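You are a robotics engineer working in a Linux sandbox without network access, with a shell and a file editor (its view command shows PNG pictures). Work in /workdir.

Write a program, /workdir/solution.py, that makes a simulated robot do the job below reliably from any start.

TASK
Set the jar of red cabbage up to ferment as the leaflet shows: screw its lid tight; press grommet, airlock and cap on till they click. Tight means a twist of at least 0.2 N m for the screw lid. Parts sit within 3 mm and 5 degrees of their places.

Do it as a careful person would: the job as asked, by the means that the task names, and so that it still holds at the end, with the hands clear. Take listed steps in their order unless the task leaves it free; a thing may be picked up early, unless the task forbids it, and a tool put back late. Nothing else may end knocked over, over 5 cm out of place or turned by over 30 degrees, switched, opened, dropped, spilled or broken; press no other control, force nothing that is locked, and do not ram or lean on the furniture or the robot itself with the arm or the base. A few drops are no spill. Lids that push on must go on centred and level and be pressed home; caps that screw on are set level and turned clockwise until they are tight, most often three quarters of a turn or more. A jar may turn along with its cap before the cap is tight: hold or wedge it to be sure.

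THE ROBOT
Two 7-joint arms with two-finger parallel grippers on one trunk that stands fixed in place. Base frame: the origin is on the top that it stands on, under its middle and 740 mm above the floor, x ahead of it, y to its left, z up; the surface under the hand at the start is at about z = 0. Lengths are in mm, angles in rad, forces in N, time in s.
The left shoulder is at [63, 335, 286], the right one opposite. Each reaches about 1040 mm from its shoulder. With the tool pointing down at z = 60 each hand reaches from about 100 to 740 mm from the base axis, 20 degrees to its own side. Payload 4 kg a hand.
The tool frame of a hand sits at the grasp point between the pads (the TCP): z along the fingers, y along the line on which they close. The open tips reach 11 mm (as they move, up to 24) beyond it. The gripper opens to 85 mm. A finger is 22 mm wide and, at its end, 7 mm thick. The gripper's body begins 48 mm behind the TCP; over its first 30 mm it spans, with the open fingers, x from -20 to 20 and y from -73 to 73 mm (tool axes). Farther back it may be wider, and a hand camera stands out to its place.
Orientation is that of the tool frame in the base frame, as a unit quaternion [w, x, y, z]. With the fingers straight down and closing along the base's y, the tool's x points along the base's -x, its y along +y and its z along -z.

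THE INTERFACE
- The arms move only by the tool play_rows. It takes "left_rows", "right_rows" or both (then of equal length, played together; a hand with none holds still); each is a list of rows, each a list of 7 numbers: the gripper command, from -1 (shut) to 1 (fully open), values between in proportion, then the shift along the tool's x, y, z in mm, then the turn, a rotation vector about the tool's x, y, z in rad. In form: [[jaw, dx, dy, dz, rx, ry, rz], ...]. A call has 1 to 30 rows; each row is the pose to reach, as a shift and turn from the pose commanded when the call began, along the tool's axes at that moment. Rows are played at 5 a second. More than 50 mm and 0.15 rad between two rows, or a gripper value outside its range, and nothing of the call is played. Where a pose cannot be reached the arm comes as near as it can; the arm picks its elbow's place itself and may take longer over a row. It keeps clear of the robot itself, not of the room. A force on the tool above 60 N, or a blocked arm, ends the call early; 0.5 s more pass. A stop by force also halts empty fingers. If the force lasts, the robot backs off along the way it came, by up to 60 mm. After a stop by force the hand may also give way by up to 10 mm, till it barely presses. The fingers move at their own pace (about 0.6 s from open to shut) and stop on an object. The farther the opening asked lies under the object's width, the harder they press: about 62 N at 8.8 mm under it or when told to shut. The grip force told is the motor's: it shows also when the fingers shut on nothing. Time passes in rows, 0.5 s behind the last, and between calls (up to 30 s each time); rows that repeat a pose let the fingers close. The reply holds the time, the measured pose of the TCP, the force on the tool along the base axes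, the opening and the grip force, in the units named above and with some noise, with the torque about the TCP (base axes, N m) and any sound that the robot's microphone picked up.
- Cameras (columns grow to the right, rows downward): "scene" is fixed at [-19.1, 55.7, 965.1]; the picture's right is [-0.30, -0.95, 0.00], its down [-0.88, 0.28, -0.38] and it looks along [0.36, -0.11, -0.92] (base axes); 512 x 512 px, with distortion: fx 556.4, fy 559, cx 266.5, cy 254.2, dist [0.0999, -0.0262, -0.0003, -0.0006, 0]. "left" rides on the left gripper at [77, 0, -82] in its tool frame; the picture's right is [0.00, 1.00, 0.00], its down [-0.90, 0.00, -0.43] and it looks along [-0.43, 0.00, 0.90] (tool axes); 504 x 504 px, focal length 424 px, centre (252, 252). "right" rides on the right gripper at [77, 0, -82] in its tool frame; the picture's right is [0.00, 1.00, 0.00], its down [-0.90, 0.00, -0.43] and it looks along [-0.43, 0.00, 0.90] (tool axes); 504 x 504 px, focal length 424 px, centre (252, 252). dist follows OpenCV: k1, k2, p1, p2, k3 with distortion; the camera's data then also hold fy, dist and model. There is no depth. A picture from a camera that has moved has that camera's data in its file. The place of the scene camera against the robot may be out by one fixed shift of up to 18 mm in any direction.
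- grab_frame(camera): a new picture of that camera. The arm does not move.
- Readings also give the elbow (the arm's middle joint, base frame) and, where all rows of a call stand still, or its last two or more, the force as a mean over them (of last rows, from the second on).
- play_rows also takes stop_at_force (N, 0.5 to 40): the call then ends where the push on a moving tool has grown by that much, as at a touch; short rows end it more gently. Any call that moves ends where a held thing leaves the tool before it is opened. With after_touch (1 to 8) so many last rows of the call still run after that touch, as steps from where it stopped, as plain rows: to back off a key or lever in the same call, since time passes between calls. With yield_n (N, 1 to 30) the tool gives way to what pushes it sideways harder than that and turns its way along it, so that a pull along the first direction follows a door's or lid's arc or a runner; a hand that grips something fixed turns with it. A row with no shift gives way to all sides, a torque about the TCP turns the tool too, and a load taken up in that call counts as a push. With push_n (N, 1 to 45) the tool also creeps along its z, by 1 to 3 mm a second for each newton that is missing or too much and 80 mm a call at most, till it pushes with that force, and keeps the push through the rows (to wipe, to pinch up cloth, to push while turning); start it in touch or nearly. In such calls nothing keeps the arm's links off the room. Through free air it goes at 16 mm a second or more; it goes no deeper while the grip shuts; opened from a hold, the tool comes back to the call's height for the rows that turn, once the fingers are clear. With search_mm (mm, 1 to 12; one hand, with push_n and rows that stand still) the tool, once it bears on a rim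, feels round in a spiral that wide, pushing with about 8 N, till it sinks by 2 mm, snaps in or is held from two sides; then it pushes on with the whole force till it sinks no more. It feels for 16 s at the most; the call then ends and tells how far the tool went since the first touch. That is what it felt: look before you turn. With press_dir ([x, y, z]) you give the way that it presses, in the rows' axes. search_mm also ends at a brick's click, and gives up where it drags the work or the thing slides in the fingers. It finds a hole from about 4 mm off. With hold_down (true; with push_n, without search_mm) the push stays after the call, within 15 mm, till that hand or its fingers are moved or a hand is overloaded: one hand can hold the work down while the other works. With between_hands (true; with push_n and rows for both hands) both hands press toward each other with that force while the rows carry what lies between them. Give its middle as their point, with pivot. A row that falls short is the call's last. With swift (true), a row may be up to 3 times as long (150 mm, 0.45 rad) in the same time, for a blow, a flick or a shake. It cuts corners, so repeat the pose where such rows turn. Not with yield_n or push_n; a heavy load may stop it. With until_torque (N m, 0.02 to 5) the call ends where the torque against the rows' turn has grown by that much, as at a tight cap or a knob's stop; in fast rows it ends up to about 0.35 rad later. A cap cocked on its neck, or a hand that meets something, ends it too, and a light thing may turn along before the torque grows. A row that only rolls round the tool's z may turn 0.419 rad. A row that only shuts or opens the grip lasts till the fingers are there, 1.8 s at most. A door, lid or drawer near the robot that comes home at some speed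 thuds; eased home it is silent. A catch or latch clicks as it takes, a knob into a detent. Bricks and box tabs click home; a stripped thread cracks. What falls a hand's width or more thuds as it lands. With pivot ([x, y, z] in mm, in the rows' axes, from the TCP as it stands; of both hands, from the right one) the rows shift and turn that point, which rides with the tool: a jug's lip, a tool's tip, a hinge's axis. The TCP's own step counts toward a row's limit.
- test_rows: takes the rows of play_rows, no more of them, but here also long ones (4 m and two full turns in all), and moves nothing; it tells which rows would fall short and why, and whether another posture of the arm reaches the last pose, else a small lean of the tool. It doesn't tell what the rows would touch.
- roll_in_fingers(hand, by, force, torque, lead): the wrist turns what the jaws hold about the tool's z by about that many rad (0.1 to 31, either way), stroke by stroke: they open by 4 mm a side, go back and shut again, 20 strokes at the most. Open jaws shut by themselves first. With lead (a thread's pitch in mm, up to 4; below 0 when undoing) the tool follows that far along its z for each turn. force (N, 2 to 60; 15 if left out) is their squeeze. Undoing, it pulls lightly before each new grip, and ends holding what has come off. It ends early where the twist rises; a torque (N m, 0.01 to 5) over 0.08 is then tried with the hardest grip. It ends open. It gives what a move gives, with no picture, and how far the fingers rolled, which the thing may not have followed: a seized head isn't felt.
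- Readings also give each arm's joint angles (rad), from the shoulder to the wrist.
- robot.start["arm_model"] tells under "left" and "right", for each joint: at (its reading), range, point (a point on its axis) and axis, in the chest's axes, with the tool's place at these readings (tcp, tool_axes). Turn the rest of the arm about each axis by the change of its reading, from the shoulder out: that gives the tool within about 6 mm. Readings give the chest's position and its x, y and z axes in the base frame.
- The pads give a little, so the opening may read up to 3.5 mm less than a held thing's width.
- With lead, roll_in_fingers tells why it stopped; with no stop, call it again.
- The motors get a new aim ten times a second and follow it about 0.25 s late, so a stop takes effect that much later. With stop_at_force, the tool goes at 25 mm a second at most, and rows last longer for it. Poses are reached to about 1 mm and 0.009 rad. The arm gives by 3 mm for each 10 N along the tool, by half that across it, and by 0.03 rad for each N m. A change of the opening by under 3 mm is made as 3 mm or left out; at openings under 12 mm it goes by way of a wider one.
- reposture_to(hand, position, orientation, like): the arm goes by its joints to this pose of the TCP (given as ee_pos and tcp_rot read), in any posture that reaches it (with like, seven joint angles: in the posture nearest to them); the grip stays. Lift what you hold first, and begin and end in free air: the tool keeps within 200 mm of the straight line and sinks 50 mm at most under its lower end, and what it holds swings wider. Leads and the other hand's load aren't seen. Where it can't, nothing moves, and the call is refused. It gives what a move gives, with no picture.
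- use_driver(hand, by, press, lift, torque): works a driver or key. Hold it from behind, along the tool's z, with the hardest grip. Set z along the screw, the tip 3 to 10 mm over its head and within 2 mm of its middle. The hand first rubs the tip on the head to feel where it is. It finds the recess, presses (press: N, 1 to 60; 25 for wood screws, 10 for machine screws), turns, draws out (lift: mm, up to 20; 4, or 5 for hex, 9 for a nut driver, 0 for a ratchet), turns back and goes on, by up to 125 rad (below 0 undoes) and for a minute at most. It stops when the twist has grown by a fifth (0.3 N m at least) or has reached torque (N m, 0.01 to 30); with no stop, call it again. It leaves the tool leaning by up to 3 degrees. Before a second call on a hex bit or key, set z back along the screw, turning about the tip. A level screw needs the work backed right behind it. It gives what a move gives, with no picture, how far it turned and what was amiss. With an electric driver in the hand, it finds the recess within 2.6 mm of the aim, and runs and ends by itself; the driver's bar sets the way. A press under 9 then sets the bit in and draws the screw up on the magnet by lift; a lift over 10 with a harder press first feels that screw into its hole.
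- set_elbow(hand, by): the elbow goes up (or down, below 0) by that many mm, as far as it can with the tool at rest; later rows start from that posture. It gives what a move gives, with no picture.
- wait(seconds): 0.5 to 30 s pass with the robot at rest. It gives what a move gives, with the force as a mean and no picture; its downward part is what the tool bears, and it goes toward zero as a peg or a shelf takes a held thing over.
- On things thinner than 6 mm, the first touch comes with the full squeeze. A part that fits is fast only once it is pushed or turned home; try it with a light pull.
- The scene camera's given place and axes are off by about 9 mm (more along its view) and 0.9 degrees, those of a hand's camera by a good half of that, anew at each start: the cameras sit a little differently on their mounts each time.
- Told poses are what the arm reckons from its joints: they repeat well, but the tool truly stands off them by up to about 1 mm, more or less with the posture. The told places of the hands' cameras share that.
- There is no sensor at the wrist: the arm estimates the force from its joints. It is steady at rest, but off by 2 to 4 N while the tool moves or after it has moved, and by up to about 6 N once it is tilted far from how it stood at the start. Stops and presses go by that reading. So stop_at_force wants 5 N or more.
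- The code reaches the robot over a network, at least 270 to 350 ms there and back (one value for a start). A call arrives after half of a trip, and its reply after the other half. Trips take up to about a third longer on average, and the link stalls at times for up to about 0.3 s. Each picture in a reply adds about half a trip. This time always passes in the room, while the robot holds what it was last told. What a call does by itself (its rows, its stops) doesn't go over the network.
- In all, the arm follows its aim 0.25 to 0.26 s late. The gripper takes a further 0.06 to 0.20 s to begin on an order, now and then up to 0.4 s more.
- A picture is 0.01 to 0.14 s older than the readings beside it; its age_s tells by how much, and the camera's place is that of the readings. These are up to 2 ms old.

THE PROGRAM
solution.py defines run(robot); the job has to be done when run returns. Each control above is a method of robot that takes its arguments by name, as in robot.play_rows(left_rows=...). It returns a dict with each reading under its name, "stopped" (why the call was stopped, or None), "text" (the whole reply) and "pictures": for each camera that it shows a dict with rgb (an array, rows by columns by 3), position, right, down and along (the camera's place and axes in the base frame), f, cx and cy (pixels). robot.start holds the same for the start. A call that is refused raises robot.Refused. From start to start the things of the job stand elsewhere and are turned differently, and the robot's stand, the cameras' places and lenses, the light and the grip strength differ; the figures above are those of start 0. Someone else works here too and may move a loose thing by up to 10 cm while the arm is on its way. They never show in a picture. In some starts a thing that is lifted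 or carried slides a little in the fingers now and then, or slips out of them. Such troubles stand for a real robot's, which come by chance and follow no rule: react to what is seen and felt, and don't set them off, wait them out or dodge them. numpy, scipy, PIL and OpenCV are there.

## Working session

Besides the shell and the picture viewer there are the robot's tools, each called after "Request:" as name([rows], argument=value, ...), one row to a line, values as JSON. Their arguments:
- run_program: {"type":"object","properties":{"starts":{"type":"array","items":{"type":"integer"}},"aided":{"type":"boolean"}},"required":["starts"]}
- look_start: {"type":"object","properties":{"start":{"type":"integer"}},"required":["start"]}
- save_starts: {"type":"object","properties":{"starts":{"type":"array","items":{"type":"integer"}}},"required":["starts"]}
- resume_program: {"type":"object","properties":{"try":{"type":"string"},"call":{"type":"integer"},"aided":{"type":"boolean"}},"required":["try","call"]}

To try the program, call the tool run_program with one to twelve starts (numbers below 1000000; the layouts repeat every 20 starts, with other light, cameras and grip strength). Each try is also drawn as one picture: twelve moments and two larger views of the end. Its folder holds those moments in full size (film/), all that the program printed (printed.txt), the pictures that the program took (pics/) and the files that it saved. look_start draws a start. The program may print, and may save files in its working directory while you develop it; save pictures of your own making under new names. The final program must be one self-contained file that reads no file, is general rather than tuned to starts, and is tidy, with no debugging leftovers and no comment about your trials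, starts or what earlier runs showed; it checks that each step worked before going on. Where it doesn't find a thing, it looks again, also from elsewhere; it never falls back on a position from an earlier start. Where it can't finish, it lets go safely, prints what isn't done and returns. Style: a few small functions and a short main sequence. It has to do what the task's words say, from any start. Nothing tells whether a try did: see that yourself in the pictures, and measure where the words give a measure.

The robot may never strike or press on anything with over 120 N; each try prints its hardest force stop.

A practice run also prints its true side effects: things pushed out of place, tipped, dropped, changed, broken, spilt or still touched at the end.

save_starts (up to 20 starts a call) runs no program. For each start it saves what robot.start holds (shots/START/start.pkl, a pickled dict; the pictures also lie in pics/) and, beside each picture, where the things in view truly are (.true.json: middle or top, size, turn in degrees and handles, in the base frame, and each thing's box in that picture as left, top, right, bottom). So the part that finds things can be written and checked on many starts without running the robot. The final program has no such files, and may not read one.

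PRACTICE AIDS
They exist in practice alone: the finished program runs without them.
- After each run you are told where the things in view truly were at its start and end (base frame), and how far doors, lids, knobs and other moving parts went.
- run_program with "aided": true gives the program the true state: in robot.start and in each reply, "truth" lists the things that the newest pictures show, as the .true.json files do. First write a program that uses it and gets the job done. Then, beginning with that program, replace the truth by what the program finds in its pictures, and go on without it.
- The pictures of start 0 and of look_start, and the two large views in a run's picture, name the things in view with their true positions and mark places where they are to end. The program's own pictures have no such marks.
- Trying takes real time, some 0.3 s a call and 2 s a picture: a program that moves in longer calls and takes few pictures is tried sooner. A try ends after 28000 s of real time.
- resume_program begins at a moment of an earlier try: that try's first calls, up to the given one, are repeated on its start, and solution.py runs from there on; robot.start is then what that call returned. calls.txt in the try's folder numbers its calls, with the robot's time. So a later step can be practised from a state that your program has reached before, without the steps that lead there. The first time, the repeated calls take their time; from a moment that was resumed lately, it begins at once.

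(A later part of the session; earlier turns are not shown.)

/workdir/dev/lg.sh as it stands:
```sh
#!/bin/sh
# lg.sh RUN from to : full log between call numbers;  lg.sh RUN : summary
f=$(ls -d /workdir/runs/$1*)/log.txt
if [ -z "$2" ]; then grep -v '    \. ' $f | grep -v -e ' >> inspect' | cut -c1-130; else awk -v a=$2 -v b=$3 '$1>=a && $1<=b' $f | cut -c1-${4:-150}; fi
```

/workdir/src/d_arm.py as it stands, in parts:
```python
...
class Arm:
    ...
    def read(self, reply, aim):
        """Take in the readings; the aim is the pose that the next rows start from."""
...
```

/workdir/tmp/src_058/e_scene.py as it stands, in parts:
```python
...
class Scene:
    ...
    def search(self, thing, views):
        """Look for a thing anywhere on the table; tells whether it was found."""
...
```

Request:
run_program(starts=[122,123,124,125,126,127,128,129,130,131,132,133], aided=true)

```text
start 122: the program ran to its end; ended at 1019 s after 367 calls; force stops 0; side effects: none; picture: runs/059_start122/film.png
truly, at the start (base frame, mm): jar of red cabbage middle [325.0, 14.0, 70.0], turned -111.0 degrees; press grid middle [445.0, -201.0, 16.0], turned 171.0 degrees; stoneware weight middle [285.0, -226.0, 13.0], turned 79.0 degrees; sealing ring middle [260.0, 150.0, 19.0], turned -90.0 degrees; float middle [166.0, 223.0, 17.0], turned -128.0 degrees; screw lid middle [104.0, -133.0, 22.0], turned -109.0 degrees; grommet middle [370.0, 123.0, 36.0], turned -90.0 degrees; airlock cup middle [249.0, 238.0, 18.0], turned -10.0 degrees; airlock cap middle [200.0, -19.0, 8.0], turned -127.0 degrees; leaflet middle [521.0, 122.0, 133.0], turned -92.0 degrees; leaflet middle [721.0, 180.0, 133.0], turned 90.0 degrees; drying rest middle [305.0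, 150.0, 17.0], turned -90.0 degrees; knurled nut middle [255.0, -490.0, 205.0], turned -90.0 degrees
truly, at the end (base frame, mm): jar of red cabbage middle [326.0, 14.0, 70.0], turned -111.0 degrees; screw lid middle [326.0, 14.0, 142.0], turned 65.0 degrees; grommet middle [326.0, 14.0, 166.0], turned -90.0 degrees; airlock cup middle [326.0, 14.0, 190.0], turned 164.0 degrees; airlock cap middle [326.0, 14.0, 222.0], turned -127.0 degrees; knurled nut middle [255.0, -490.0, 205.0], turned -90.0 degrees; copper hopper middle [255.0, -490.0, 144.0], turned -90.0 degrees; coffee mill middle [255.0, -490.0, 103.0], turned -90.0 degrees; grounds drawer middle [237.0, -490.0, 44.0], turned -90.0 degrees; scrap tray middle [240.0, -655.0, 14.0], turned -90.0 degrees
screw lid: the screw lid is not where it was

start 123: the program ran to its end; ended at 1043 s after 372 calls; force stops 0; side effects: none; picture: runs/059_start123/film.png
truly, at the start (base frame, mm): jar of red cabbage middle [301.0, 64.0, 70.0], turned -95.0 degrees; press grid middle [403.0, -176.0, 16.0], turned -14.0 degrees; stoneware weight middle [305.0, -236.0, 13.0], turned 117.0 degrees; sealing ring middle [256.0, 210.0, 19.0], turned -88.0 degrees; float middle [30.0, 125.0, 17.0], turned 179.0 degrees; screw lid middle [173.0, -60.0, 22.0], turned 178.0 degrees; grommet middle [367.0, 186.0, 36.0], turned -88.0 degrees; airlock cup middle [272.0, 357.0, 18.0], turned -53.0 degrees; airlock cap middle [192.0, 56.0, 8.0], turned 24.0 degrees; leaflet middle [518.0, 166.0, 133.0], turned -88.0 degrees; drying rest middle [301.0, 211.0, 17.0], turned -88.0 degrees; new burr middle [220.0, -310.0, 41.0], turned -90.0 degrees
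truly, at the end (base frame, mm): jar of red cabbage middle [303.0, 65.0, 70.0], turned -95.0 degrees; stoneware weight middle [303.0, 64.0, 122.0], turned 118.0 degrees; float middle [303.0, 65.0, 204.0], turned -176.0 degrees; screw lid middle [303.0, 65.0, 142.0], turned -10.0 degrees; grommet middle [303.0, 65.0, 166.0], turned -90.0 degrees; airlock cup middle [303.0, 65.0, 190.0], turned 165.0 degrees; airlock cap middle [303.0, 65.0, 222.0], turned 24.0 degrees; copper hopper middle [255.0, -440.0, 144.0], turned -90.0 degrees; scrap tray middle [240.0, -605.0, 14.0], turned -90.0 degrees; coffee mill middle [255.0, -440.0, 103.0], turned -90.0 degrees; grounds drawer middle [237.0, -440.0, 44.0], turned -90.0 degrees
weight: the weight is not where it was

start 124: the program ran to its end; ended at 913 s after 340 calls; force stops 0; side effects: none; picture: runs/059_start124/film.png
truly, at the start (base frame, mm): jar of red cabbage middle [297.0, -6.0, 70.0], turned -87.0 degrees; press grid middle [333.0, -161.0, 16.0], turned -104.0 degrees; stoneware weight middle [422.0, -168.0, 13.0], turned 27.0 degrees; sealing ring middle [227.0, 146.0, 19.0], turned -76.0 degrees; float middle [167.0, 5.0, 17.0], turned 109.0 degrees; screw lid middle [125.0, -120.0, 22.0], turned 73.0 degrees; grommet middle [340.0, 147.0, 36.0], turned -76.0 degrees; airlock cup middle [183.0, 288.0, 18.0], turned 88.0 degrees; airlock cap middle [330.0, 289.0, 8.0], turned 153.0 degrees; leaflet middle [518.0, 124.0, 133.0], turned -90.0 degrees; drying rest middle [271.0, 157.0, 17.0], turned -76.0 degrees; orange t-shirt middle [757.0, -219.0, 36.0], its own corners (two of the hem, then the upper outer ends) [[836.0, -214.0, 5.0], [764.0, -222.0, 5.0], [708.0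, -121.0, 5.0], [812.0, -296.0, 5.0]], the middle of its top edge [673.0, -196.0, 9.0], 20% lying open; enamel basin middle [760.0, -210.0, 40.0], turned 90.0 degrees; leaflet middle [721.0, 180.0, 133.0], turned 90.0 degrees
truly, at the end (base frame, mm): jar of red cabbage middle [299.0, -7.0, 70.0], turned -87.0 degrees; stoneware weight middle [299.0, -9.0, 122.0], turned 27.0 degrees; float middle [299.0, -7.0, 204.0], turned 108.0 degrees; screw lid middle [299.0, -7.0, 142.0], turned -115.0 degrees; grommet middle [299.0, -7.0, 166.0], turned -75.0 degrees; airlock cup middle [299.0, -7.0, 190.0], turned 136.0 degrees; airlock cap middle [299.0, -7.0, 222.0], turned 154.0 degrees; knurled nut middle [255.0, -490.0, 205.0], turned -90.0 degrees; copper hopper middle [255.0, -490.0, 144.0], turned -90.0 degrees; coffee mill middle [255.0, -490.0, 103.0], turned -90.0 degrees; grounds drawer middle [237.0, -490.0, 44.0], turned -90.0 degrees; scrap tray middle [240.0, -655.0, 14.0], turned -90.0 degrees

start 125: the program ran to its end; ended at 906 s after 335 calls; force stops 0; side effects: none; picture: runs/059_start125/film.png
truly, at the start (base frame, mm): jar of red cabbage middle [269.0, -46.0, 70.0], turned -83.0 degrees; press grid middle [280.0, -270.0, 16.0], turned 141.0 degrees; stoneware weight middle [95.0, -106.0, 13.0], turned -92.0 degrees; sealing ring middle [141.0, 109.0, 19.0], turned -93.0 degrees; float middle [119.0, 5.0, 17.0], turned 100.0 degrees; screw lid middle [430.0, -237.0, 22.0], turned 81.0 degrees; grommet middle [250.0, 77.0, 36.0], turned -93.0 degrees; airlock cup middle [335.0, 265.0, 18.0], turned 159.0 degrees; airlock cap middle [148.0, 207.0, 8.0], turned -48.0 degrees; leaflet middle [523.0, 61.0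, 133.0], turned -91.0 degrees; drying rest middle [186.0, 107.0, 17.0], turned -93.0 degrees; leaflet middle [721.0, 130.0, 133.0], turned 90.0 degrees
truly, at the end (base frame, mm): jar of red cabbage middle [269.0, -45.0, 70.0], turned -83.0 degrees; stoneware weight middle [268.0, -44.0, 122.0], turned -96.0 degrees; float middle [270.0, -45.0, 204.0], turned 97.0 degrees; screw lid middle [269.0, -45.0, 142.0], turned -107.0 degrees; grommet middle [269.0, -45.0, 166.0], turned -90.0 degrees; airlock cup middle [269.0, -45.0, 190.0], turned 150.0 degrees; airlock cap middle [269.0, -45.0, 222.0], turned -49.0 degrees; knurled nut middle [255.0, -540.0, 205.0], turned -90.0 degrees; copper hopper middle [255.0, -540.0, 144.0], turned -90.0 degrees; coffee mill middle [255.0, -540.0, 103.0], turned -90.0 degrees; grounds drawer middle [237.0, -540.0, 44.0], turned -90.0 degrees; scrap tray middle [240.0, -705.0, 14.0], turned -90.0 degrees

start 126: the program ran to its end; ended at 900 s after 336 calls; force stops 0; side effects: none; picture: runs/059_start126/film.png
truly, at the start (base frame, mm): jar of red cabbage middle [284.0, -27.0, 70.0], turned -68.0 degrees; press grid middle [90.0, -75.0, 16.0], turned -113.0 degrees; stoneware weight middle [473.0, -132.0, 13.0], turned -168.0 degrees; sealing ring middle [222.0, 115.0, 19.0], turned -85.0 degrees; float middle [132.0, 222.0, 17.0], turned 87.0 degrees; screw lid middle [211.0, -250.0, 22.0], turned 170.0 degrees; grommet middle [334.0, 97.0, 36.0], turned -85.0 degrees; airlock cup middle [319.0, 245.0, 18.0], turned -50.0 degrees; airlock cap middle [290.0, 326.0, 8.0], turned -120.0 degrees; leaflet middle [529.0, 130.0, 133.0], turned -90.0 degrees; drying rest middle [267.0, 118.0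, 17.0], turned -85.0 degrees; leaflet middle [721.0, 180.0, 133.0], turned 90.0 degrees
truly, at the end (base frame, mm): jar of red cabbage middle [285.0, -28.0, 70.0], turned -68.0 degrees; stoneware weight middle [287.0, -29.0, 122.0], turned -168.0 degrees; float middle [286.0, -28.0, 204.0], turned 86.0 degrees; screw lid middle [285.0, -28.0, 142.0], turned -18.0 degrees; grommet middle [285.0, -28.0, 166.0], turned -88.0 degrees; airlock cup middle [285.0, -28.0, 190.0], turned 150.0 degrees; airlock cap middle [285.0, -28.0, 222.0], turned -121.0 degrees; knurled nut middle [255.0, -490.0, 205.0], turned -90.0 degrees; copper hopper middle [255.0, -490.0, 144.0], turned -90.0 degrees; coffee mill middle [255.0, -490.0, 103.0], turned -90.0 degrees; grounds drawer middle [237.0, -490.0, 44.0], turned -90.0 degrees; scrap tray middle [240.0, -655.0, 14.0], turned -90.0 degrees

start 127: the program ran to its end; ended at 880 s after 335 calls; force stops 0; side effects: none; picture: runs/059_start127/film.png
truly, at the start (base frame, mm): jar of red cabbage middle [332.0, -30.0, 70.0], turned -96.0 degrees; press grid middle [327.0, -224.0, 16.0], turned 162.0 degrees; stoneware weight middle [454.0, -225.0, 13.0], turned 5.0 degrees; sealing ring middle [191.0, 99.0, 19.0], turned -89.0 degrees; float middle [351.0, 204.0, 17.0], turned -148.0 degrees; screw lid middle [161.0, -118.0, 22.0], turned -126.0 degrees; grommet middle [302.0, 75.0, 36.0], turned -89.0 degrees; airlock cup middle [174.0, 239.0, 18.0], turned 97.0 degrees; airlock cap middle [273.0, 218.0, 8.0], turned 98.0 degrees; leaflet middle [529.0, 80.0, 133.0], turned -90.0 degrees; drying rest middle [236.0, 100.0, 17.0], turned -89.0 degrees; leaflet middle [721.0, 130.0, 133.0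], turned 90.0 degrees
truly, at the end (base frame, mm): jar of red cabbage middle [333.0, -30.0, 70.0], turned -95.0 degrees; stoneware weight middle [331.0, -31.0, 122.0], turned 6.0 degrees; float middle [333.0, -30.0, 204.0], turned -146.0 degrees; screw lid middle [333.0, -30.0, 142.0], turned 49.0 degrees; grommet middle [333.0, -30.0, 166.0], turned -90.0 degrees; airlock cup middle [333.0, -30.0, 190.0], turned 134.0 degrees; airlock cap middle [333.0, -30.0, 222.0], turned 98.0 degrees; knurled nut middle [255.0, -540.0, 205.0], turned -90.0 degrees; copper hopper middle [255.0, -540.0, 144.0], turned -90.0 degrees; coffee mill middle [255.0, -540.0, 103.0], turned -90.0 degrees; grounds drawer middle [237.0, -540.0, 44.0], turned -90.0 degrees; scrap tray middle [240.0, -705.0, 14.0], turned -90.0 degrees

start 128: the program ran to its end; ended at 875 s after 333 calls; force stops 0; side effects: none; picture: runs/059_start128/film.png
truly, at the start (base frame, mm): jar of red cabbage middle [321.0, -73.0, 70.0], turned -92.0 degrees; press grid middle [373.0, -202.0, 16.0], turned -74.0 degrees; stoneware weight middle [384.0, -309.0, 13.0], turned 98.0 degrees; sealing ring middle [262.0, 86.0, 19.0], turned -89.0 degrees; float middle [308.0, 173.0, 17.0], turned -101.0 degrees; screw lid middle [218.0, -301.0, 22.0], turned -82.0 degrees; grommet middle [372.0, 61.0, 36.0], turned -89.0 degrees; airlock cup middle [171.0, 66.0, 18.0], turned 84.0 degrees; airlock cap middle [255.0, 205.0, 8.0], turned 87.0 degrees; leaflet middle [529.0, 30.0, 133.0], turned -90.0 degrees; drying rest middle [307.0, 87.0, 17.0], turned -89.0 degrees
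truly, at the end (base frame, mm): jar of red cabbage middle [321.0, -73.0, 70.0], turned -92.0 degrees; stoneware weight middle [322.0, -74.0, 122.0], turned 99.0 degrees; float middle [321.0, -73.0, 204.0], turned -102.0 degrees; screw lid middle [321.0, -73.0, 142.0], turned 90.0 degrees; grommet middle [321.0, -73.0, 166.0], turned -90.0 degrees; airlock cup middle [321.0, -73.0, 190.0], turned 150.0 degrees; airlock cap middle [321.0, -73.0, 222.0], turned 87.0 degrees; copper hopper middle [255.0, -590.0, 144.0], turned -90.0 degrees; coffee mill middle [255.0, -590.0, 103.0], turned -90.0 degrees; grounds drawer middle [237.0, -590.0, 44.0], turned -90.0 degrees; scrap tray middle [240.0, -755.0, 14.0], turned -90.0 degrees; new burr middle [220.0, -460.0, 41.0], turned -90.0 degrees

start 129: the program ran to its end; ended at 1145 s after 401 calls; force stops 0; side effects: none; picture: runs/059_start129/film.png
truly, at the start (base frame, mm): jar of red cabbage middle [306.0, 48.0, 70.0], turned -110.0 degrees; press grid middle [387.0, -221.0, 16.0], turned -110.0 degrees; stoneware weight middle [458.0, -105.0, 13.0], turned -165.0 degrees; sealing ring middle [179.0, 219.0, 19.0], turned -80.0 degrees; float middle [165.0, 34.0, 17.0], turned 164.0 degrees; screw lid middle [141.0, -84.0, 22.0], turned -75.0 degrees; grommet middle [292.0, 211.0, 36.0], turned -80.0 degrees; airlock cup middle [195.0, 357.0, 18.0], turned -113.0 degrees; airlock cap middle [320.0, 374.0, 8.0], turned 43.0 degrees; leaflet middle [529.0, 180.0, 133.0], turned -90.0 degrees; leaflet middle [721.0, 230.0, 133.0], turned 90.0 degrees
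truly, at the end (base frame, mm): jar of red cabbage middle [306.0, 49.0, 70.0], turned -110.0 degrees; float middle [306.0, 49.0, 204.0], turned 161.0 degrees; screw lid middle [306.0, 49.0, 142.0], turned 97.0 degrees; grommet middle [306.0, 49.0, 166.0], turned -85.0 degrees; airlock cup middle [306.0, 49.0, 190.0], turned 141.0 degrees; airlock cap middle [306.0, 49.0, 222.0], turned 42.0 degrees; copper hopper middle [255.0, -440.0, 144.0], turned -90.0 degrees; scrap tray middle [240.0, -605.0, 14.0], turned -90.0 degrees; coffee mill middle [255.0, -440.0, 103.0], turned -90.0 degrees; grounds drawer middle [237.0, -440.0, 44.0], turned -90.0 degrees
airlock cup: it stuck 22 mm too high
airlock cup: it stuck 12 mm too high
airlock cup: it stuck 13 mm too high
airlock cup: the rows must be a list of 1 to 30 entries

start 130: the program ran to its end; ended at 863 s after 335 calls; force stops 0; side effects: none; picture: runs/059_start130/film.png
truly, at the start (base frame, mm): jar of red cabbage middle [277.0, -50.0, 70.0], turned -114.0 degrees; press grid middle [379.0, -315.0, 16.0], turned -102.0 degrees; stoneware weight middle [441.0, -176.0, 13.0], turned 177.0 degrees; sealing ring middle [253.0, 97.0, 19.0], turned -92.0 degrees; float middle [54.0, 133.0, 17.0], turned -127.0 degrees; screw lid middle [255.0, -264.0, 22.0], turned -129.0 degrees; grommet middle [362.0, 66.0, 36.0], turned -92.0 degrees; airlock cup middle [102.0, 121.0, 18.0], turned 23.0 degrees; airlock cap middle [295.0, 275.0, 8.0], turned 13.0 degrees; leaflet middle [529.0, 80.0, 133.0], turned -90.0 degrees; drying rest middle [298.0, 95.0, 17.0], turned -92.0 degrees; leaflet middle [721.0, 130.0, 133.0], turned 90.0 degrees; orange t-shirt middle [757.0, -269.0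, 36.0], its own corners (two of the hem, then the upper outer ends) [[836.0, -264.0, 5.0], [764.0, -272.0, 5.0], [708.0, -171.0, 5.0], [812.0, -346.0, 5.0]], the middle of its top edge [673.0, -246.0, 9.0], 20% lying open
truly, at the end (base frame, mm): jar of red cabbage middle [278.0, -51.0, 70.0], turned -114.0 degrees; stoneware weight middle [278.0, -52.0, 122.0], turned 178.0 degrees; float middle [278.0, -50.0, 204.0], turned -127.0 degrees; screw lid middle [278.0, -51.0, 142.0], turned 45.0 degrees; grommet middle [278.0, -51.0, 166.0], turned -90.0 degrees; airlock cup middle [278.0, -51.0, 190.0], turned 150.0 degrees; airlock cap middle [278.0, -51.0, 222.0], turned 13.0 degrees; knurled nut middle [255.0, -540.0, 205.0], turned -90.0 degrees; copper hopper middle [255.0, -540.0, 144.0], turned -90.0 degrees; coffee mill middle [255.0, -540.0, 103.0], turned -90.0 degrees; grounds drawer middle [237.0, -540.0, 44.0], turned -90.0 degrees; scrap tray middle [240.0, -705.0, 14.0], turned -90.0 degrees

start 131: the program ran to its end; ended at 925 s after 339 calls; force stops 0; side effects: none; picture: runs/059_start131/film.png
truly, at the start (base frame, mm): jar of red cabbage middle [326.0, -54.0, 70.0], turned -81.0 degrees; press grid middle [462.0, -209.0, 16.0], turned -41.0 degrees; stoneware weight middle [320.0, -312.0, 13.0], turned -94.0 degrees; sealing ring middle [229.0, 86.0, 19.0], turned -94.0 degrees; float middle [174.0, -2.0, 17.0], turned 116.0 degrees; screw lid middle [308.0, -203.0, 22.0], turned -34.0 degrees; grommet middle [337.0, 52.0, 36.0], turned -94.0 degrees; airlock cup middle [278.0, 252.0, 18.0], turned 2.0 degrees; airlock cap middle [154.0, 222.0, 8.0], turned 166.0 degrees; leaflet middle [520.0, 78.0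, 133.0], turned -89.0 degrees; drying rest middle [274.0, 83.0, 17.0], turned -94.0 degrees; orange t-shirt middle [757.0, -269.0, 36.0], its own corners (two of the hem, then the upper outer ends) [[836.0, -264.0, 5.0], [764.0, -272.0, 5.0], [708.0, -171.0, 5.0], [812.0, -346.0, 5.0]], the middle of its top edge [673.0, -246.0, 9.0], 20% lying open; leaflet middle [721.0, 130.0, 133.0], turned 90.0 degrees; enamel basin middle [760.0, -260.0, 40.0], turned 90.0 degrees; new burr middle [220.0, -410.0, 41.0], turned -90.0 degrees; coffee mill middle [255.0, -540.0, 103.0], turned -90.0 degrees
truly, at the end (base frame, mm): jar of red cabbage middle [327.0, -54.0, 70.0], turned -81.0 degrees; float middle [328.0, -53.0, 204.0], turned 118.0 degrees; screw lid middle [327.0, -54.0, 142.0], turned 139.0 degrees; grommet middle [327.0, -54.0, 166.0], turned -90.0 degrees; airlock cup middle [327.0, -54.0, 190.0], turned 149.0 degrees; airlock cap middle [327.0, -54.0, 222.0], turned 166.0 degrees; knurled nut middle [255.0, -540.0, 205.0], turned -90.0 degrees; copper hopper middle [255.0, -540.0, 144.0], turned -90.0 degrees; coffee mill middle [255.0, -540.0, 103.0], turned -90.0 degrees; grounds drawer middle [237.0, -540.0, 44.0], turned -90.0 degrees; scrap tray middle [240.0, -705.0, 14.0], turned -90.0 degrees

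start 132: the program ran to its end; ended at 879 s after 336 calls; force stops 0; side effects: none; picture: runs/059_start132/film.png
truly, at the start (base frame, mm): jar of red cabbage middle [332.0, -77.0, 70.0], turned -84.0 degrees; press grid middle [114.0, -13.0, 16.0], turned 24.0 degrees; stoneware weight middle [308.0, -264.0, 13.0], turned -128.0 degrees; sealing ring middle [260.0, 50.0, 19.0], turned -90.0 degrees; float middle [153.0, 191.0, 17.0], turned -82.0 degrees; screw lid middle [193.0, -205.0, 22.0], turned 80.0 degrees; grommet middle [370.0, 23.0, 36.0], turned -90.0 degrees; airlock cup middle [165.0, 123.0, 18.0], turned 10.0 degrees; airlock cap middle [272.0, 148.0, 8.0], turned -20.0 degrees; leaflet middle [521.0, 42.0, 133.0], turned -92.0 degrees; drying rest middle [305.0, 50.0, 17.0], turned -90.0 degrees; leaflet middle [721.0, 80.0, 133.0], turned 90.0 degrees; orange t-shirt middle [757.0, -319.0, 36.0], its own corners (two of the hem, then the upper outer ends) [[836.0, -314.0, 5.0], [764.0, -322.0, 5.0], [708.0, -221.0, 5.0], [812.0, -396.0, 5.0]], the middle of its top edge [673.0, -296.0, 9.0], 20% lying open; enamel basin middle [760.0, -310.0, 40.0], turned 90.0 degrees; new burr middle [220.0, -460.0, 41.0], turned -90.0 degrees
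truly, at the end (base frame, mm): jar of red cabbage middle [333.0, -77.0, 70.0], turned -84.0 degrees; float middle [334.0, -79.0, 204.0], turned -81.0 degrees; screw lid middle [333.0, -77.0, 142.0], turned -107.0 degrees; grommet middle [333.0, -77.0, 166.0], turned -90.0 degrees; airlock cup middle [333.0, -77.0, 190.0], turned -180.0 degrees; airlock cap middle [333.0, -77.0, 222.0], turned -20.0 degrees; knurled nut middle [255.0, -590.0, 205.0], turned -90.0 degrees; copper hopper middle [255.0, -590.0, 144.0], turned -90.0 degrees; coffee mill middle [255.0, -590.0, 103.0], turned -90.0 degrees; grounds drawer middle [237.0, -590.0, 44.0], turned -90.0 degrees; scrap tray middle [240.0, -755.0, 14.0], turned -90.0 degrees; new burr middle [220.0, -460.0, 41.0], turned -90.0 degrees

start 133: the program ran to its end; ended at 1182 s after 422 calls; force stops 0; side effects: none; picture: runs/059_start133/film.png
truly, at the start (base frame, mm): jar of red cabbage middle [278.0, -98.0, 70.0], turned -90.0 degrees; press grid middle [291.0, -205.0, 16.0], turned -93.0 degrees; stoneware weight middle [127.0, -58.0, 13.0], turned 61.0 degrees; sealing ring middle [238.0, 49.0, 19.0], turned -88.0 degrees; float middle [216.0, 220.0, 17.0], turned -10.0 degrees; screw lid middle [329.0, -359.0, 22.0], turned -29.0 degrees; grommet middle [349.0, 26.0, 36.0], turned -88.0 degrees; airlock cup middle [369.0, 127.0, 18.0], turned 158.0 degrees; airlock cap middle [280.0, 273.0, 8.0], turned 170.0 degrees; leaflet middle [507.0, 38.0, 133.0], turned -88.0 degrees; drying rest middle [283.0, 51.0, 17.0], turned -88.0 degrees; leaflet middle [721.0, 80.0, 133.0], turned 90.0 degrees
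truly, at the end (base frame, mm): jar of red cabbage middle [279.0, -99.0, 70.0], turned -92.0 degrees; float middle [279.0, -99.0, 204.0], turned -11.0 degrees; screw lid middle [279.0, -99.0, 142.0], turned 142.0 degrees; grommet middle [279.0, -99.0, 166.0], turned -90.0 degrees; airlock cup middle [279.0, -99.0, 190.0], turned -119.0 degrees; airlock cap middle [279.0, -99.0, 222.0], turned 172.0 degrees; copper hopper middle [255.0, -590.0, 144.0], turned -90.0 degrees; coffee mill middle [255.0, -590.0, 103.0], turned -90.0 degrees; grounds drawer middle [237.0, -590.0, 44.0], turned -90.0 degrees; scrap tray middle [240.0, -755.0, 14.0], turned -90.0 degrees; new burr middle [220.0, -460.0, 41.0], turned -90.0 degrees
press grid: the press grid is not where it was
airlock cup: it slipped out of the fingers
airlock cup: the fingers met something on the way down
```

```bash
cd /workdir; cat dev/l3.sh; n=$(grep -a -n ">> take airlock cup" runs/059_start129/log.txt | head -1 | cut -d: -f1); sed -n "$n,+95p" runs/059_start129/log.txt | cut -c1-235
```

```text
#!/bin/sh
/workdir/dev/lg.sh $1 $2 $3 200 | grep -v search | sed 's/  */ /g; s/\. play //; s/the force on the tool changed.*/FS/; s/ Tz [^ ]*//; s/\[ /[/g; s/ \]/]/g'sed: -e expression #1, char 1: unknown command: ','
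```

```bash
cd /workdir && cat dev/lg.sh; grep -a -n '!!\|>>\|REFUSED' runs/059_start129/log.txt | cut -c1-150 | sed -n '18,60p'
```

```text
#!/bin/sh
# lg.sh RUN from to : full log between call numbers;  lg.sh RUN : summary
f=$(ls -d /workdir/runs/$1*)/log.txt
if [ -z "$2" ]; then grep -v '    \. ' $f | grep -v -e ' >> inspect' | cut -c1-130; else awk -v a=$2 -v b=$3 '$1>=a && $1<=b' $f | cut -c1-${4:-150}; fi
227:190   582 >> take  grommet
240:201   624 >> set_on  right grommet
255:213   650 >> press  right grommet
256:213   650 >> inspect  right grommet  
271:226   675 >> inspect  right grommet 
277:230   680 >> take  airlock cup
290:240   717 >> set_on  right airlock cup
293:243   721   REFUSED reposture_to it found no way there; nothing moved
306:253   759 !! set_on it stuck 22 mm too high
308:254   762 >> set_on  right airlock cup
322:265   790 !! set_on it stuck 12 mm too high
324:266   793 >> set_on  right airlock cup
338:277   818 !! set_on it stuck 13 mm too high
340:278   821 >> put_back  right airlock cup
342:280   823   REFUSED reposture_to it found no way there; nothing moved
349:286   841 >> take  airlock cup
356:291   861   REFUSED play_rows the rows must be a list of 1 to 30 entries
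358:292   866 >> take  airlock cup
372:303   911 >> set_on  left airlock cup
386:314   934 >> press  left airlock cup
387:314   934 >> inspect  left airlock cup  
401:326   958 >> inspect  left airlock cup 
407:330   962 >> take  float
420:341  1007 >> set_on  right float
433:351  1026 >> centre_float  right float
434:351  1026 >> inspect  right float 
440:355  1035 >> inspect  right float 
446:359  1040 >> take  airlock cap
458:369  1077 >> set_on  right airlock cap
473:381  1099 >> press  right airlock cap
474:381  1099 >> inspect  right airlock cap  
490:395  1129 >> inspect  right airlock cap 
```

```bash
cd /workdir && dev/l3.sh 059_start129 230 314 | cut -c1-170
```

```text
230 680 fit pic44 screw lid 0.63 moved [-0. -0. 0.] tilt 0.0 err [0. 1.5 0.] true [306.0, 48.0, 142.0] tilt 0
230 680 fit pic44 grommet 0.88/87/88 moved [0.1 -0. 0.] tilt 0.0 err [0.1 1.4 0.] true [306.0, 48.0, 166.0] tilt 0
230 680 >> take airlock cup
230 680 plan right lean -1.25 open 50 handicap 1.5 tool z [-1. 3.9 -9.2]
231 686 r [306.1 49.2 340.] F [0.2 1.5 0.4] w 85.1 g0 q [-0. 0.] 
232 689 . repo r [192.1 339.8 340.2] F [-1.1 1.6 -0.6] w 85.1 g0 q [-0. -0.1] 
233 702 r [191.7 340. 123.2] F [-0.2 2.7 1.] w 50.4 g0 q [-1.7 -0.9] stop 
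234 702 attitude airlock cup 90.0 err [-0. 0.4 0.] true [195.0, 357.0, 18.0] tilt 90
234 702 fit pic45 airlock cup 0.45 moved [-0. 0. 0.] tilt 90.0 err [-0. 0.4 0.] true [195.0, 357.0, 18.0] tilt 90
235 708 r [191.7 339.9 63.1] F [0.5 4. 1.4] w 50.4 g0 q [-1.7 -1.] stop 
236 708 fit pic46 airlock cup 0.50 moved [-0. 0. 0.] tilt 90.0 err [-0.1 0.4 0.] true [195.0, 357.0, 18.0] tilt 90
237 710 r [191.8 339.9 61.1] F [-1.1 1.9 -0.2] w 50.4 g0 q [-1.7 -1.] 
238 713 r [191.6 340.2 33.] F [0.5 2.1 0.8] w 50.4 g0 q [-1.6 -1.] stop 
239 715 r [191.5 340.3 33.3] F [0.3 2.1 1.] w 36.1 g18 q [-1.6 -1.] 
240 717 r [191.6 340.3 123.4] F [-0.2 1. -2.1] w 36.1 g19 q [-1.7 -0.9] 
240 717 >> set_on right airlock cup
241 717 fit pic47 airlock cup 0.47/46/47 moved [-0.3 -0.6 -0.1] tilt 89.9 err [-0.6 0.7 -0.3] true [195.0, 357.0, 108.0] tilt 90
242 721 r [191.5 340.2 340.] F [0.3 2.1 -1.9] w 36.1 g18 q [-1.9 -0.7] 
243 721 REFUSED reposture_to it found no way there; nothing moved
244 727 . repo r [241.2 211.2 340.] F [0.5 1.5 -1.5] w 36.1 g18 q [-0. 0.6] 
245 730 . repo r [305.9 111.8 339.8] F [-2.5 1.2 -2.] w 36.1 g18 q [-0. 1.2] 
246 732 r [306.5 111.6 242.1] F [-1.1 1.5 0.3] w 36.1 g18 q [-0. 1.] 
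247 732 fit pic48 airlock cup 0.36/25/35 moved [4.9 -0.4 0.4] tilt 28.9 err [3.2 0.2 -0.9] true [313.0, 110.0, 221.0] tilt 29
247 732 fit pic48 screw lid 0.55 moved [-2. 1.1 0.] tilt 0.0 err [-1.9 2.6 0.] true [306.0, 48.0, 142.0] tilt 0
248 736 r [284.7 55.1 239.3] F [-2.9 1.5 -1.7] w 36.1 g18 q [0.1 0.6] 
249 736 fit pic49 airlock cup 0.28/28/31 moved [0.6 -0.3 0.1] tilt 0.0 err [2.9 -0.2 1.] true [301.0, 51.0, 224.0] tilt 1
249 736 fit pic49 screw lid 0.40 moved [-0.3 -1.2 0.] tilt 0.0 err [-2.3 1.4 0.] true [306.0, 48.0, 142.0] tilt 0
250 738 r [283.7 55.9 237.] F [-1.7 0.8 -1.8] w 36.1 g17 q [0.1 0.6] 
251 740 r [283.6 55.9 226.5] F [-1.6 2.1 0.] w 36.1 g18 q [0.1 0.6] stop FS
252 741 r [283.3 55.9 226.6] F [-2.8 1.8 -0.2] w 36.1 g19 q [0.1 0.6] stop FS
253 759 r [283.3 55.3 225.7] F [-1.8 3.7 4.3] w 36.1 g18 q [0.1 0.5] push,sear 
253 759 !! set_on it stuck 22 mm too high
254 762 r [283.3 53.6 282.6] F [-1.5 -0.2 -3.8] w 36.1 g18 q [0.1 0.7] 
254 762 >> set_on right airlock cup
255 762 fit pic50 airlock cup 0.34/33/34 moved [1.5 -0.1 1.4] tilt 0.6 err [5.1 -0.7 1.6] true [299.0, 50.0, 268.0] tilt 2
256 764 r [283. 54.4 340.2] F [-2.6 1.2 -3.] w 36.1 g18 q [0.1 0.8] 
257 767 . repo r [297.4 114.2 339.9] F [-0.3 1. -0.7] w 36.1 g18 q [-0. 1.2] 
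258 769 r [297.1 113.7 236.3] F [-1.4 1.6 -0.6] w 36.1 g17 q [-0. 1.] 
259 769 fit pic51 airlock cup 0.25/25/28 moved [-0.3 -0. -0.] tilt 28.6 err [5.7 -0.6 -1.2] true [304.0, 112.0, 216.0] tilt 31
259 769 fit pic51 screw lid 0.53 moved [0. -0.3 0.] tilt 0.0 err [-1.9 2.3 0.] true [306.0, 48.0, 142.0] tilt 0
260 772 r [282.9 55.3 237.9] F [-1.3 3.6 -1.7] w 36.1 g17 q [0.1 0.6] 
261 772 fit pic52 airlock cup 0.28/28/31 moved [0.1 0.1 0.1] tilt 0.4 err [5. 0.1 1.9] true [299.0, 51.0, 223.0] tilt 2
261 772 fit pic52 screw lid 0.40 moved [-0.8 -0.6 0.] tilt 0.0 err [-2.7 1.7 0.] true [306.0, 48.0, 142.0] tilt 0
262 775 r [282. 55.4 235.5] F [-2.6 1.7 -2.5] w 36.1 g18 q [0.1 0.6] 
263 777 r [282. 55.9 225.7] F [-1.3 1.3 -0.1] w 36.1 g18 q [0.1 0.6] stop FS
264 778 r [281.9 55.9 225.7] F [-2. 1.6 1.1] w 36.1 g18 q [0.1 0.6] stop FS
265 790 r [276.9 60.9 214.4] F [-2.5 1.4 -0.3] w 36.1 g18 q [0.1 0.6] push,sear it sank and bears again, or is held from two sides; the commanded pose is now the measured
265 790 !! set_on it stuck 12 mm too high
266 793 r [276.9 60.7 274.3] F [-3.7 1.1 -3.7] w 36.1 g17 q [0.1 0.7] 
266 793 >> set_on right airlock cup
267 793 fit pic53 airlock cup 0.28/28/30 moved [-0.1 0. 0.7] tilt 0.6 err [4.6 -0.9 2.5] true [293.0, 57.0, 260.0] tilt 2
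268 796 r [276.6 61.1 340.1] F [-3.6 1.2 -2.9] w 36.1 g18 q [0.1 0.8] 
269 798 . repo r [297.5 113.1 340.3] F [-1.6 -0.2 -1.6] w 36.1 g18 q [-0. 1.2] 
270 800 r [297. 113.4 236.] F [-0.6 1. -1.6] w 36.1 g18 q [-0. 1.] 
271 800 fit pic54 airlock cup 0.23/23/26 moved [0.3 -0.3 -0.4] tilt 28.6 err [6.1 -1.1 -1.1] true [304.0, 112.0, 216.0] tilt 32
271 800 fit pic54 screw lid 0.52 moved [-0.1 0.1 0.] tilt 0.0 err [-2. 2.4 0.] true [306.0, 48.0, 142.0] tilt 0
272 803 r [281.7 55.8 237.4] F [-1.8 2.9 -2.9] w 36.1 g17 q [0.1 0.6] 
273 803 fit pic55 airlock cup 0.28/27/30 moved [0.2 0.2 0.3] tilt 0.0 err [6. -0.6 2.2] true [297.0, 52.0, 223.0] tilt 3
273 803 fit pic55 screw lid 0.42 moved [-0.3 -0.8 0.] tilt 0.0 err [-2.3 1.5 0.] true [306.0, 48.0, 142.0] tilt 0
274 805 r [281.8 55.8 234.6] F [-3.3 3. -1.2] w 36.1 g18 q [0.1 0.6] 
275 807 r [281.4 56. 225.5] F [-2.2 2.5 0.3] w 36.1 g18 q [0.1 0.6] stop FS
276 809 r [281.2 56. 225.5] F [-1.8 2.8 0.5] w 36.1 g17 q [0.1 0.6] stop FS
277 818 r [277.6 61.5 214.2] F [-3. 0.6 0.8] w 36.1 g18 q [0.1 0.6] push,sear it sank and bears again, or is held from two sides; the commanded pose is now the measured o
277 818 !! set_on it stuck 13 mm too high
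278 821 r [277.3 61.3 274.1] F [-2.3 1.3 -4.6] w 36.1 g17 q [0.1 0.7] 
278 821 >> put_back right airlock cup
279 823 r [278. 61.5 340.] F [-1. 2.1 -3.1] w 36.1 g17 q [0.1 0.8] 
280 823 REFUSED reposture_to it found no way there; nothing moved
281 826 . repo r [222.1 142.4 339.9] F [-0.3 1.8 -1.9] w 36.1 g17 q [0. 0.4] 
282 830 . repo r [192.2 339.9 339.8] F [-0.2 2.2 -1.2] w 36.1 g18 q [-0. -0.1] 
283 833 r [190.9 340.1 62.7] F [0.7 3.2 -0.2] w 36.1 g17 q [-0.1 0.] 
284 836 r [191.5 339.5 34.] F [0.3 1.6 -0.3] w 36.1 g18 q [-0.1 0.] stop FS
285 838 r [191.6 339.7 34.1] F [0.2 1.7 0.] w 49.9 g0 q [-0.1 0.] 
286 841 r [191.3 340.2 93.8] F [0.7 2.9 -1.] w 49.9 g0 q [-0.1 -0.] 
286 841 >> take airlock cup
286 841 plan right lean -1.57 open 50 handicap 1.75 tool z [-2.4 1.2 -9.6]
287 848 r [190.8 340.6 340.2] F [0.4 2.1 -2.1] w 49.9 g0 q [-0.1 -0.2] 
288 850 . repo r [171.7 281.7 339.9] F [0.3 3.5 -0.9] w 49.9 g0 q [-0.1 -0.2] 
289 861 r [190. 338.8 117.5] F [-0.6 1.7 0.9] w 49.9 g0 q [-0. -0.] stop 
290 861 attitude airlock cup 90.0 err [-0. 0.9 0.] true [186.0, 360.0, 18.0] tilt 90
290 861 fit pic56 airlock cup 0.58 moved [0. 0. 0.] tilt 90.0 err [-0. 0.9 0.] true [186.0, 360.0, 18.0] tilt 90
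291 861 REFUSED play_rows the rows must be a list of 1 to 30 entries
292 866 r [190.3 338.7 178.7] F [-1. 2.5 -1.7] w 49.9 g0 q [-0. -0.1] 
292 866 >> take airlock cup
292 866 plan left lean -1.57 open 50 handicap 1.75 tool z [-4.5 2.1 -8.7]
293 873 r [171.9 281.8 339.8] F [0.9 3. -1.8] w 49.9 g0 q [-0.1 -0.2] 
294 882 . repo r [60. -639.9 380.3] F [1.4 2.8 -0.9] w 49.9 g0 q [0.3 -0.] 
295 887 . repo l [188.5 346.4 339.9] F [0.4 -1.1 -2.5] w 85.1 g0 q [-0.1 -1.3] 
296 897 l [188.1 345.8 122.8] F [-0.1 1. -2.] w 50.4 g0 q [0. -1.4] stop 
297 897 attitude airlock cup 90.0 err [-0.7 0.2 0.] true [186.0, 360.0, 18.0] tilt 90
297 897 fit pic57 airlock cup 0.51 moved [-0. -0. 0.] tilt 90.0 err [-0.7 0.2 0.] true [186.0, 360.0, 18.0] tilt 90
298 902 l [187.4 345.2 61.8] F [-0.1 1. -1.7] w 50.4 g0 q [0. -1.5] stop 
299 902 fit pic58 airlock cup 0.44 moved [0.3 -0.2 0.] tilt 90.0 err [-0.7 0.2 0.] true [186.0, 360.0, 18.0] tilt 90
300 904 l [187.7 344.9 60.2] F [-0.2 -1.2 -0.6] w 50.4 g0 q [0. -1.5] 
301 907 l [187.2 345. 33.3] F [1.2 -0.7 1.] w 50.4 g0 q [0. -1.5] stop 
302 909 l [187.1 345. 32.6] F [-0.2 0.4 -0.7] w 36.1 g17 q [0. -1.5] 
303 911 l [187.5 345.1 122.6] F [-0.1 1.2 -2.3] w 36.1 g17 q [0. -1.4] 
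303 911 >> set_on left airlock cup
304 911 fit pic59 airlock cup 0.44/44/47 moved [0.6 1.3 0.] tilt 89.9 err [0.6 1.5 0.3] true [185.0, 360.0, 108.0] tilt 90
305 915 l [187.3 345.4 340.1] F [-0.6 0. -1.6] w 36.1 g17 q [0. -1.3] 
306 919 . repo l [378. 93.4 339.3] F [-3.6 -0.4 -4.2] w 36.1 g17 q [-0. -0.8] 
307 921 l [377.6 92.6 263.5] F [-4.2 -1.5 -4.6] w 36.1 g17 q [-0. -0.6] 
308 921 fit pic60 airlock cup 0.30/30/35 moved [0.1 0.2 -0.] tilt 28.8 err [0.3 1.9 -0.5] true [375.0, 84.0, 244.0] tilt 29
308 921 fit pic60 screw lid 0.52 moved [2.7 -0.3 0.] tilt 0.0 err [0.7 2. 0.] true [306.0, 48.0, 142.0] tilt 0
309 925 l [310.6 65.7 240.] F [-3.7 -2.6 -6.8] w 36.1 g17 q [-0.1 -0.1] 
310 925 fit pic61 airlock cup 0.29/28/32 moved [-0.1 0.1 -0.] tilt 0.3 err [-0.6 1.9 -1.2] true [307.0, 49.0, 227.0] tilt 1
310 925 fit pic61 screw lid 0.00 moved [-1.1 -1.3 0.] tilt 0.0 err [-0.4 0.7 0.] true [306.0, 48.0, 142.0] tilt 0
311 927 l [311. 65.8 237.7] F [-3.8 -2.6 -4.3] w 36.1 g17 q [-0.1 -0.1] 
312 930 l [310.6 65.5 204.2] F [-4.5 -1.5 -4.2] w 36.1 g17 q [-0.1 0.] stop FS
313 933 l [310.7 66.4 204.2] F [-4.5 -2.1 -5.4] w 43.9 g0 q [-0.1 0.] 
314 934 l [310.3 66.4 249.2] F [-4.2 -1.9 -8.5] w 43.9 g0 q [-0.1 -0.1] 
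314 934 >> press left airlock cup
314 934 >> inspect left airlock cup 
```

```bash
cd /workdir && cat dev/show.py; python dev/show.py 059_start129 47,48,49,51,60,61 1.5
```

```text
"""show.py RUN pic[,pic..] [crop] : pictures with the fits drawn"""
exec(open('/workdir/dev/vt.py').read())
BY={t.name:t for t in (LEAFLET,JAR,REST)+PARTS}
def run_views(run):
    P=pickle.load(open(glob.glob(f'/workdir/runs/{run}*/pics.pkl')[0],'rb')); V,arms=views_of(P)
    for a in arms.values():
        U=[v for v in V[:12] if v.arm is a]
        if U: calibrate(a,U)
    for v,p in zip(V,P): v.p=p
    S=Scene.__new__(Scene); S.stack=[JAR]+[BY[n] for n in P[12]['stack'][1:]]; S.poses={BY[n]:w for n,w in P[12]['poses'].items()}
    for a in arms.values(): S.true_up(a,V[:12])
    return V
if __name__=='__main__':
    V=run_views(sys.argv[1]); crop=float(sys.argv[3]) if len(sys.argv)>3 else None; ims=[]; idx=[int(i) for i in sys.argv[2].split(',')]
    for i in idx:
        v=V[i]; it=[(BY[f[0]].shape,f[4],[]) for f in v.p.get('fits',[])]
        ims.append(draw(v,it,crop,3) if it else v.rgb)
    n=len(ims); cols=min(n,3) if n!=4 else 2; sheet(ims,'/workdir/tmp/m.png',cols,{1:700,2:500,3:400}[cols],idx)
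```

View /workdir/tmp/m.png

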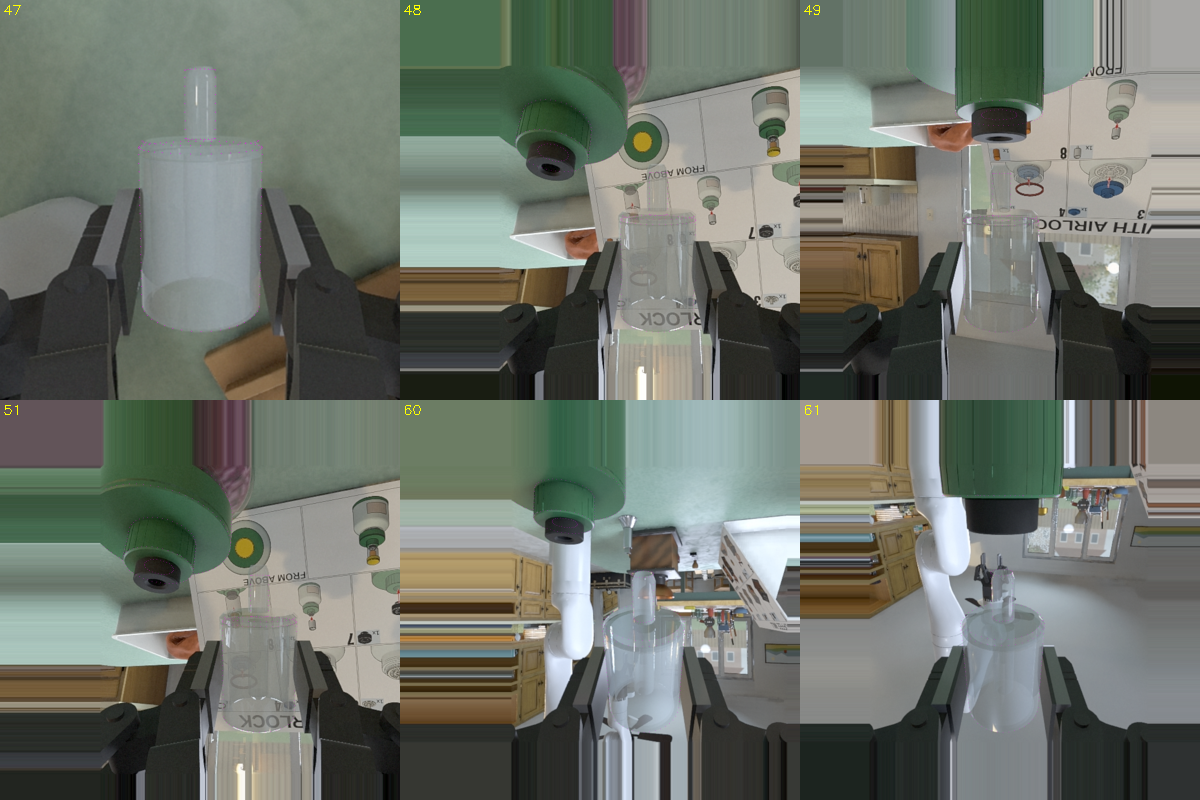

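```bash
cd /workdir && cat > tmp/slides.py <<'EOF'
import re,glob,numpy as np
for d in sorted(glob.glob('/workdir/runs/0[3-9]*')):
    try: L=open(d+'/log.txt',errors='ignore').read().split('\n')
    except: continue
    step=''; 
    for l in L:
        m=re.search(r'>> (\w+)',l)
        if m: step=m.group(1)
        m=re.search(r'plan (\w+) lean (-[01]\.\d+)',l)
        if m and float(m.group(2))<-0.6: print(d[-12:],'NEG LEAN',m.group(2), sum('!! set_on' in x for x in L))
        m=re.search(r'fit pic\d+ (.*?) (\d\.\d\d)/(\d+)/(\d+) moved \[(.*?)\].*? err \[(.*?)\]',l)
        if m and step in('set_on','hand_over'):
            mv=np.array(m.group(5).split(),float)
            if np.linalg.norm(mv)>2: print(d[-12:],m.group(1),m.group(3),m.group(4),mv,'err',m.group(6))
EOF
python tmp/slides.py; grep -a -n '!!\|REFUSED' runs/059_start133/log.txt | cut -c1-150
```

```text
s/030_start3 grommet 35 51 [-0.7 -8.8 -8.2] err -1.2 -6.2 -8.2
s/030_start3 grommet 57 72 [ 1.9 -3.3 -1.9] err  0.1 -1.8 -2.7
s/031_start3 float 65 71 [-0.8 -1.4 -1.6] err -1.4 -0.7 -1.7
s/033_start4 sealing ring 60 80 [-0.3 -0.3  3.7] err -0.2 -1.  -0.3
s/034_start6 grommet 71 72 [0.  2.  0.8] err -0.  -0.3  1.1
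s/035_start8 grommet 67 71 [ 0.  -1.1 -1.8] err  0.9 -1.6 -1.4
s/035_start8 grommet 60 70 [-0.1  3.   2.8] err 0.7 0.8 0.5
/039_start11 weight 52 58 [ 0.1  0.4 -2.7] err -0.4  1.1  0.4
/039_start11 grommet 81 84 [ 0.  -1.1 -1.8] err -0.4 -0.1 -1.1
/039_start12 grommet 70 77 [-0.5 -1.7 -1.6] err -0.4 -1.2 -2.1
s/039_start8 grommet 56 66 [-0.   1.3  1.9] err  0.8 -0.8  0.1
s/039_start8 grommet 70 72 [ 0.1 -1.9 -1.4] err  0.4 -2.4 -2.2
/043_start14 sealing ring 16 79 [0.2 0.  6. ] err -0.2  0.9  0.3
/045_start16 screw lid 59 69 [1.2 1.4 1.2] err -1.  -0.4  1.4
/045_start16 airlock cup 60 63 [0.5 1.9 0.4] err -0.3 -1.   0.5
/045_start18 screw lid 43 64 [ 0.1  0.2 -4. ] err -0.1  1.3 -0.3
/045_start18 grommet 64 67 [0.3 1.3 1.7] err 0.2 2.6 2.4
/054_start13 press grid 40 54 [ 0.6  1.8 -4.9] err -0.1 -0.2  0.1
/054_start13 screw lid 56 61 [-0.2  2.4  1.5] err  0.1  0.  -0.1
/054_start13 grommet 0 26 [-5.6 -0.7 -6.5] err -4.  -0.6 -6.9
/054_start13 grommet 52 56 [ 0.6 -1.  -1.7] err  1.8 -0.9 -0.5
s/055_start7 NEG LEAN -1.85 0
s/056_start1 sealing ring 18 83 [ 0.7 -0.7  4.8] err  0.6 -0.2 -1. 
s/056_start1 sealing ring 22 63 [-0.3  0.4  7.3] err  0.1 -0.  -0.4
s/056_start1 sealing ring 41 61 [ 0.  -0.1  3.9] err  1.1 -0.7 -0.2
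s/056_start1 sealing ring 48 59 [-0.2  0.4  6.2] err -0.   0.2  0.5
s/056_start1 NEG LEAN -1.57 3
057_start106 grommet 66 77 [0.1 2.8 2.5] err -0.2  3.5  3.4
057_start106 airlock cup 75 82 [ 1.3 -1.3  1.8] err 1.2 0.8 1.9
057_start106 float 65 70 [ 1.1 -1.   1.9] err -0.3  1.4  2. 
057_start108 float 58 60 [ 0.2 -0.  -2. ] err  1.1 -0.2  1. 
057_start109 NEG LEAN -1.25 0
/057_start14 airlock cup 36 51 [-0.  -0.  -3.9] err -0.9  0.9 -1.6
058_start110 airlock cup 43 72 [ 1.7 -1.   2.4] err -1.  -0.1  0.3
058_start112 float 60 66 [ 0.3 -0.2  3.1] err -0.8  0.4  0.8
058_start115 airlock cup 29 69 [ 4.5 -2.6 -3.1] err -1.3  1.3 -0.2
058_start118 press grid 33 67 [ 0.3 -0.1 -6.6] err -0.7  0.6  1.2
058_start119 NEG LEAN -1.57 0
058_start121 sealing ring 62 79 [ 0.4 -0.2  4.8] err  0.4 -0.9 -0.1
058_start121 screw lid 55 66 [1.  1.1 1.8] err -0.9 -0.6  1.5
058_start121 grommet 73 73 [ 0.1 -0.2  2.7] err  0.4 -1.3 -0.9
059_start123 airlock cup 50 70 [ 2.  -0.3 -1.1] err -1.3  0.5 -0.9
059_start125 grommet 72 75 [-0.   1.4  1.8] err -0.3  0.9  1.4
059_start125 airlock cap 76 78 [ 0.  -0.2  2.6] err -0.  -0.1 -0.4
059_start129 NEG LEAN -1.25 3
059_start129 airlock cup 25 35 [ 4.9 -0.4  0.4] err  3.2  0.2 -0.9
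059_start129 airlock cup 33 34 [ 1.5 -0.1  1.4] err  5.1 -0.7  1.6
059_start129 NEG LEAN -1.57 3
059_start129 NEG LEAN -1.57 3
059_start130 weight 56 61 [ 0.4  1.5 -1.6] err  0.   0.6 -1.6
059_start132 grommet 57 60 [-0.1 -0.9 -1.8] err -0.3 -1.2 -2.2
059_start133 NEG LEAN -0.80 1
059_start133 float 59 62 [ 0.2  0.2 -2.3] err  1.3 -0.1  0.9
48: 34   140 !! take the press grid is not where it was
330:275   798 !! set_on it slipped out of the fingers
367:313   940 !! take the fingers met something on the way down
```

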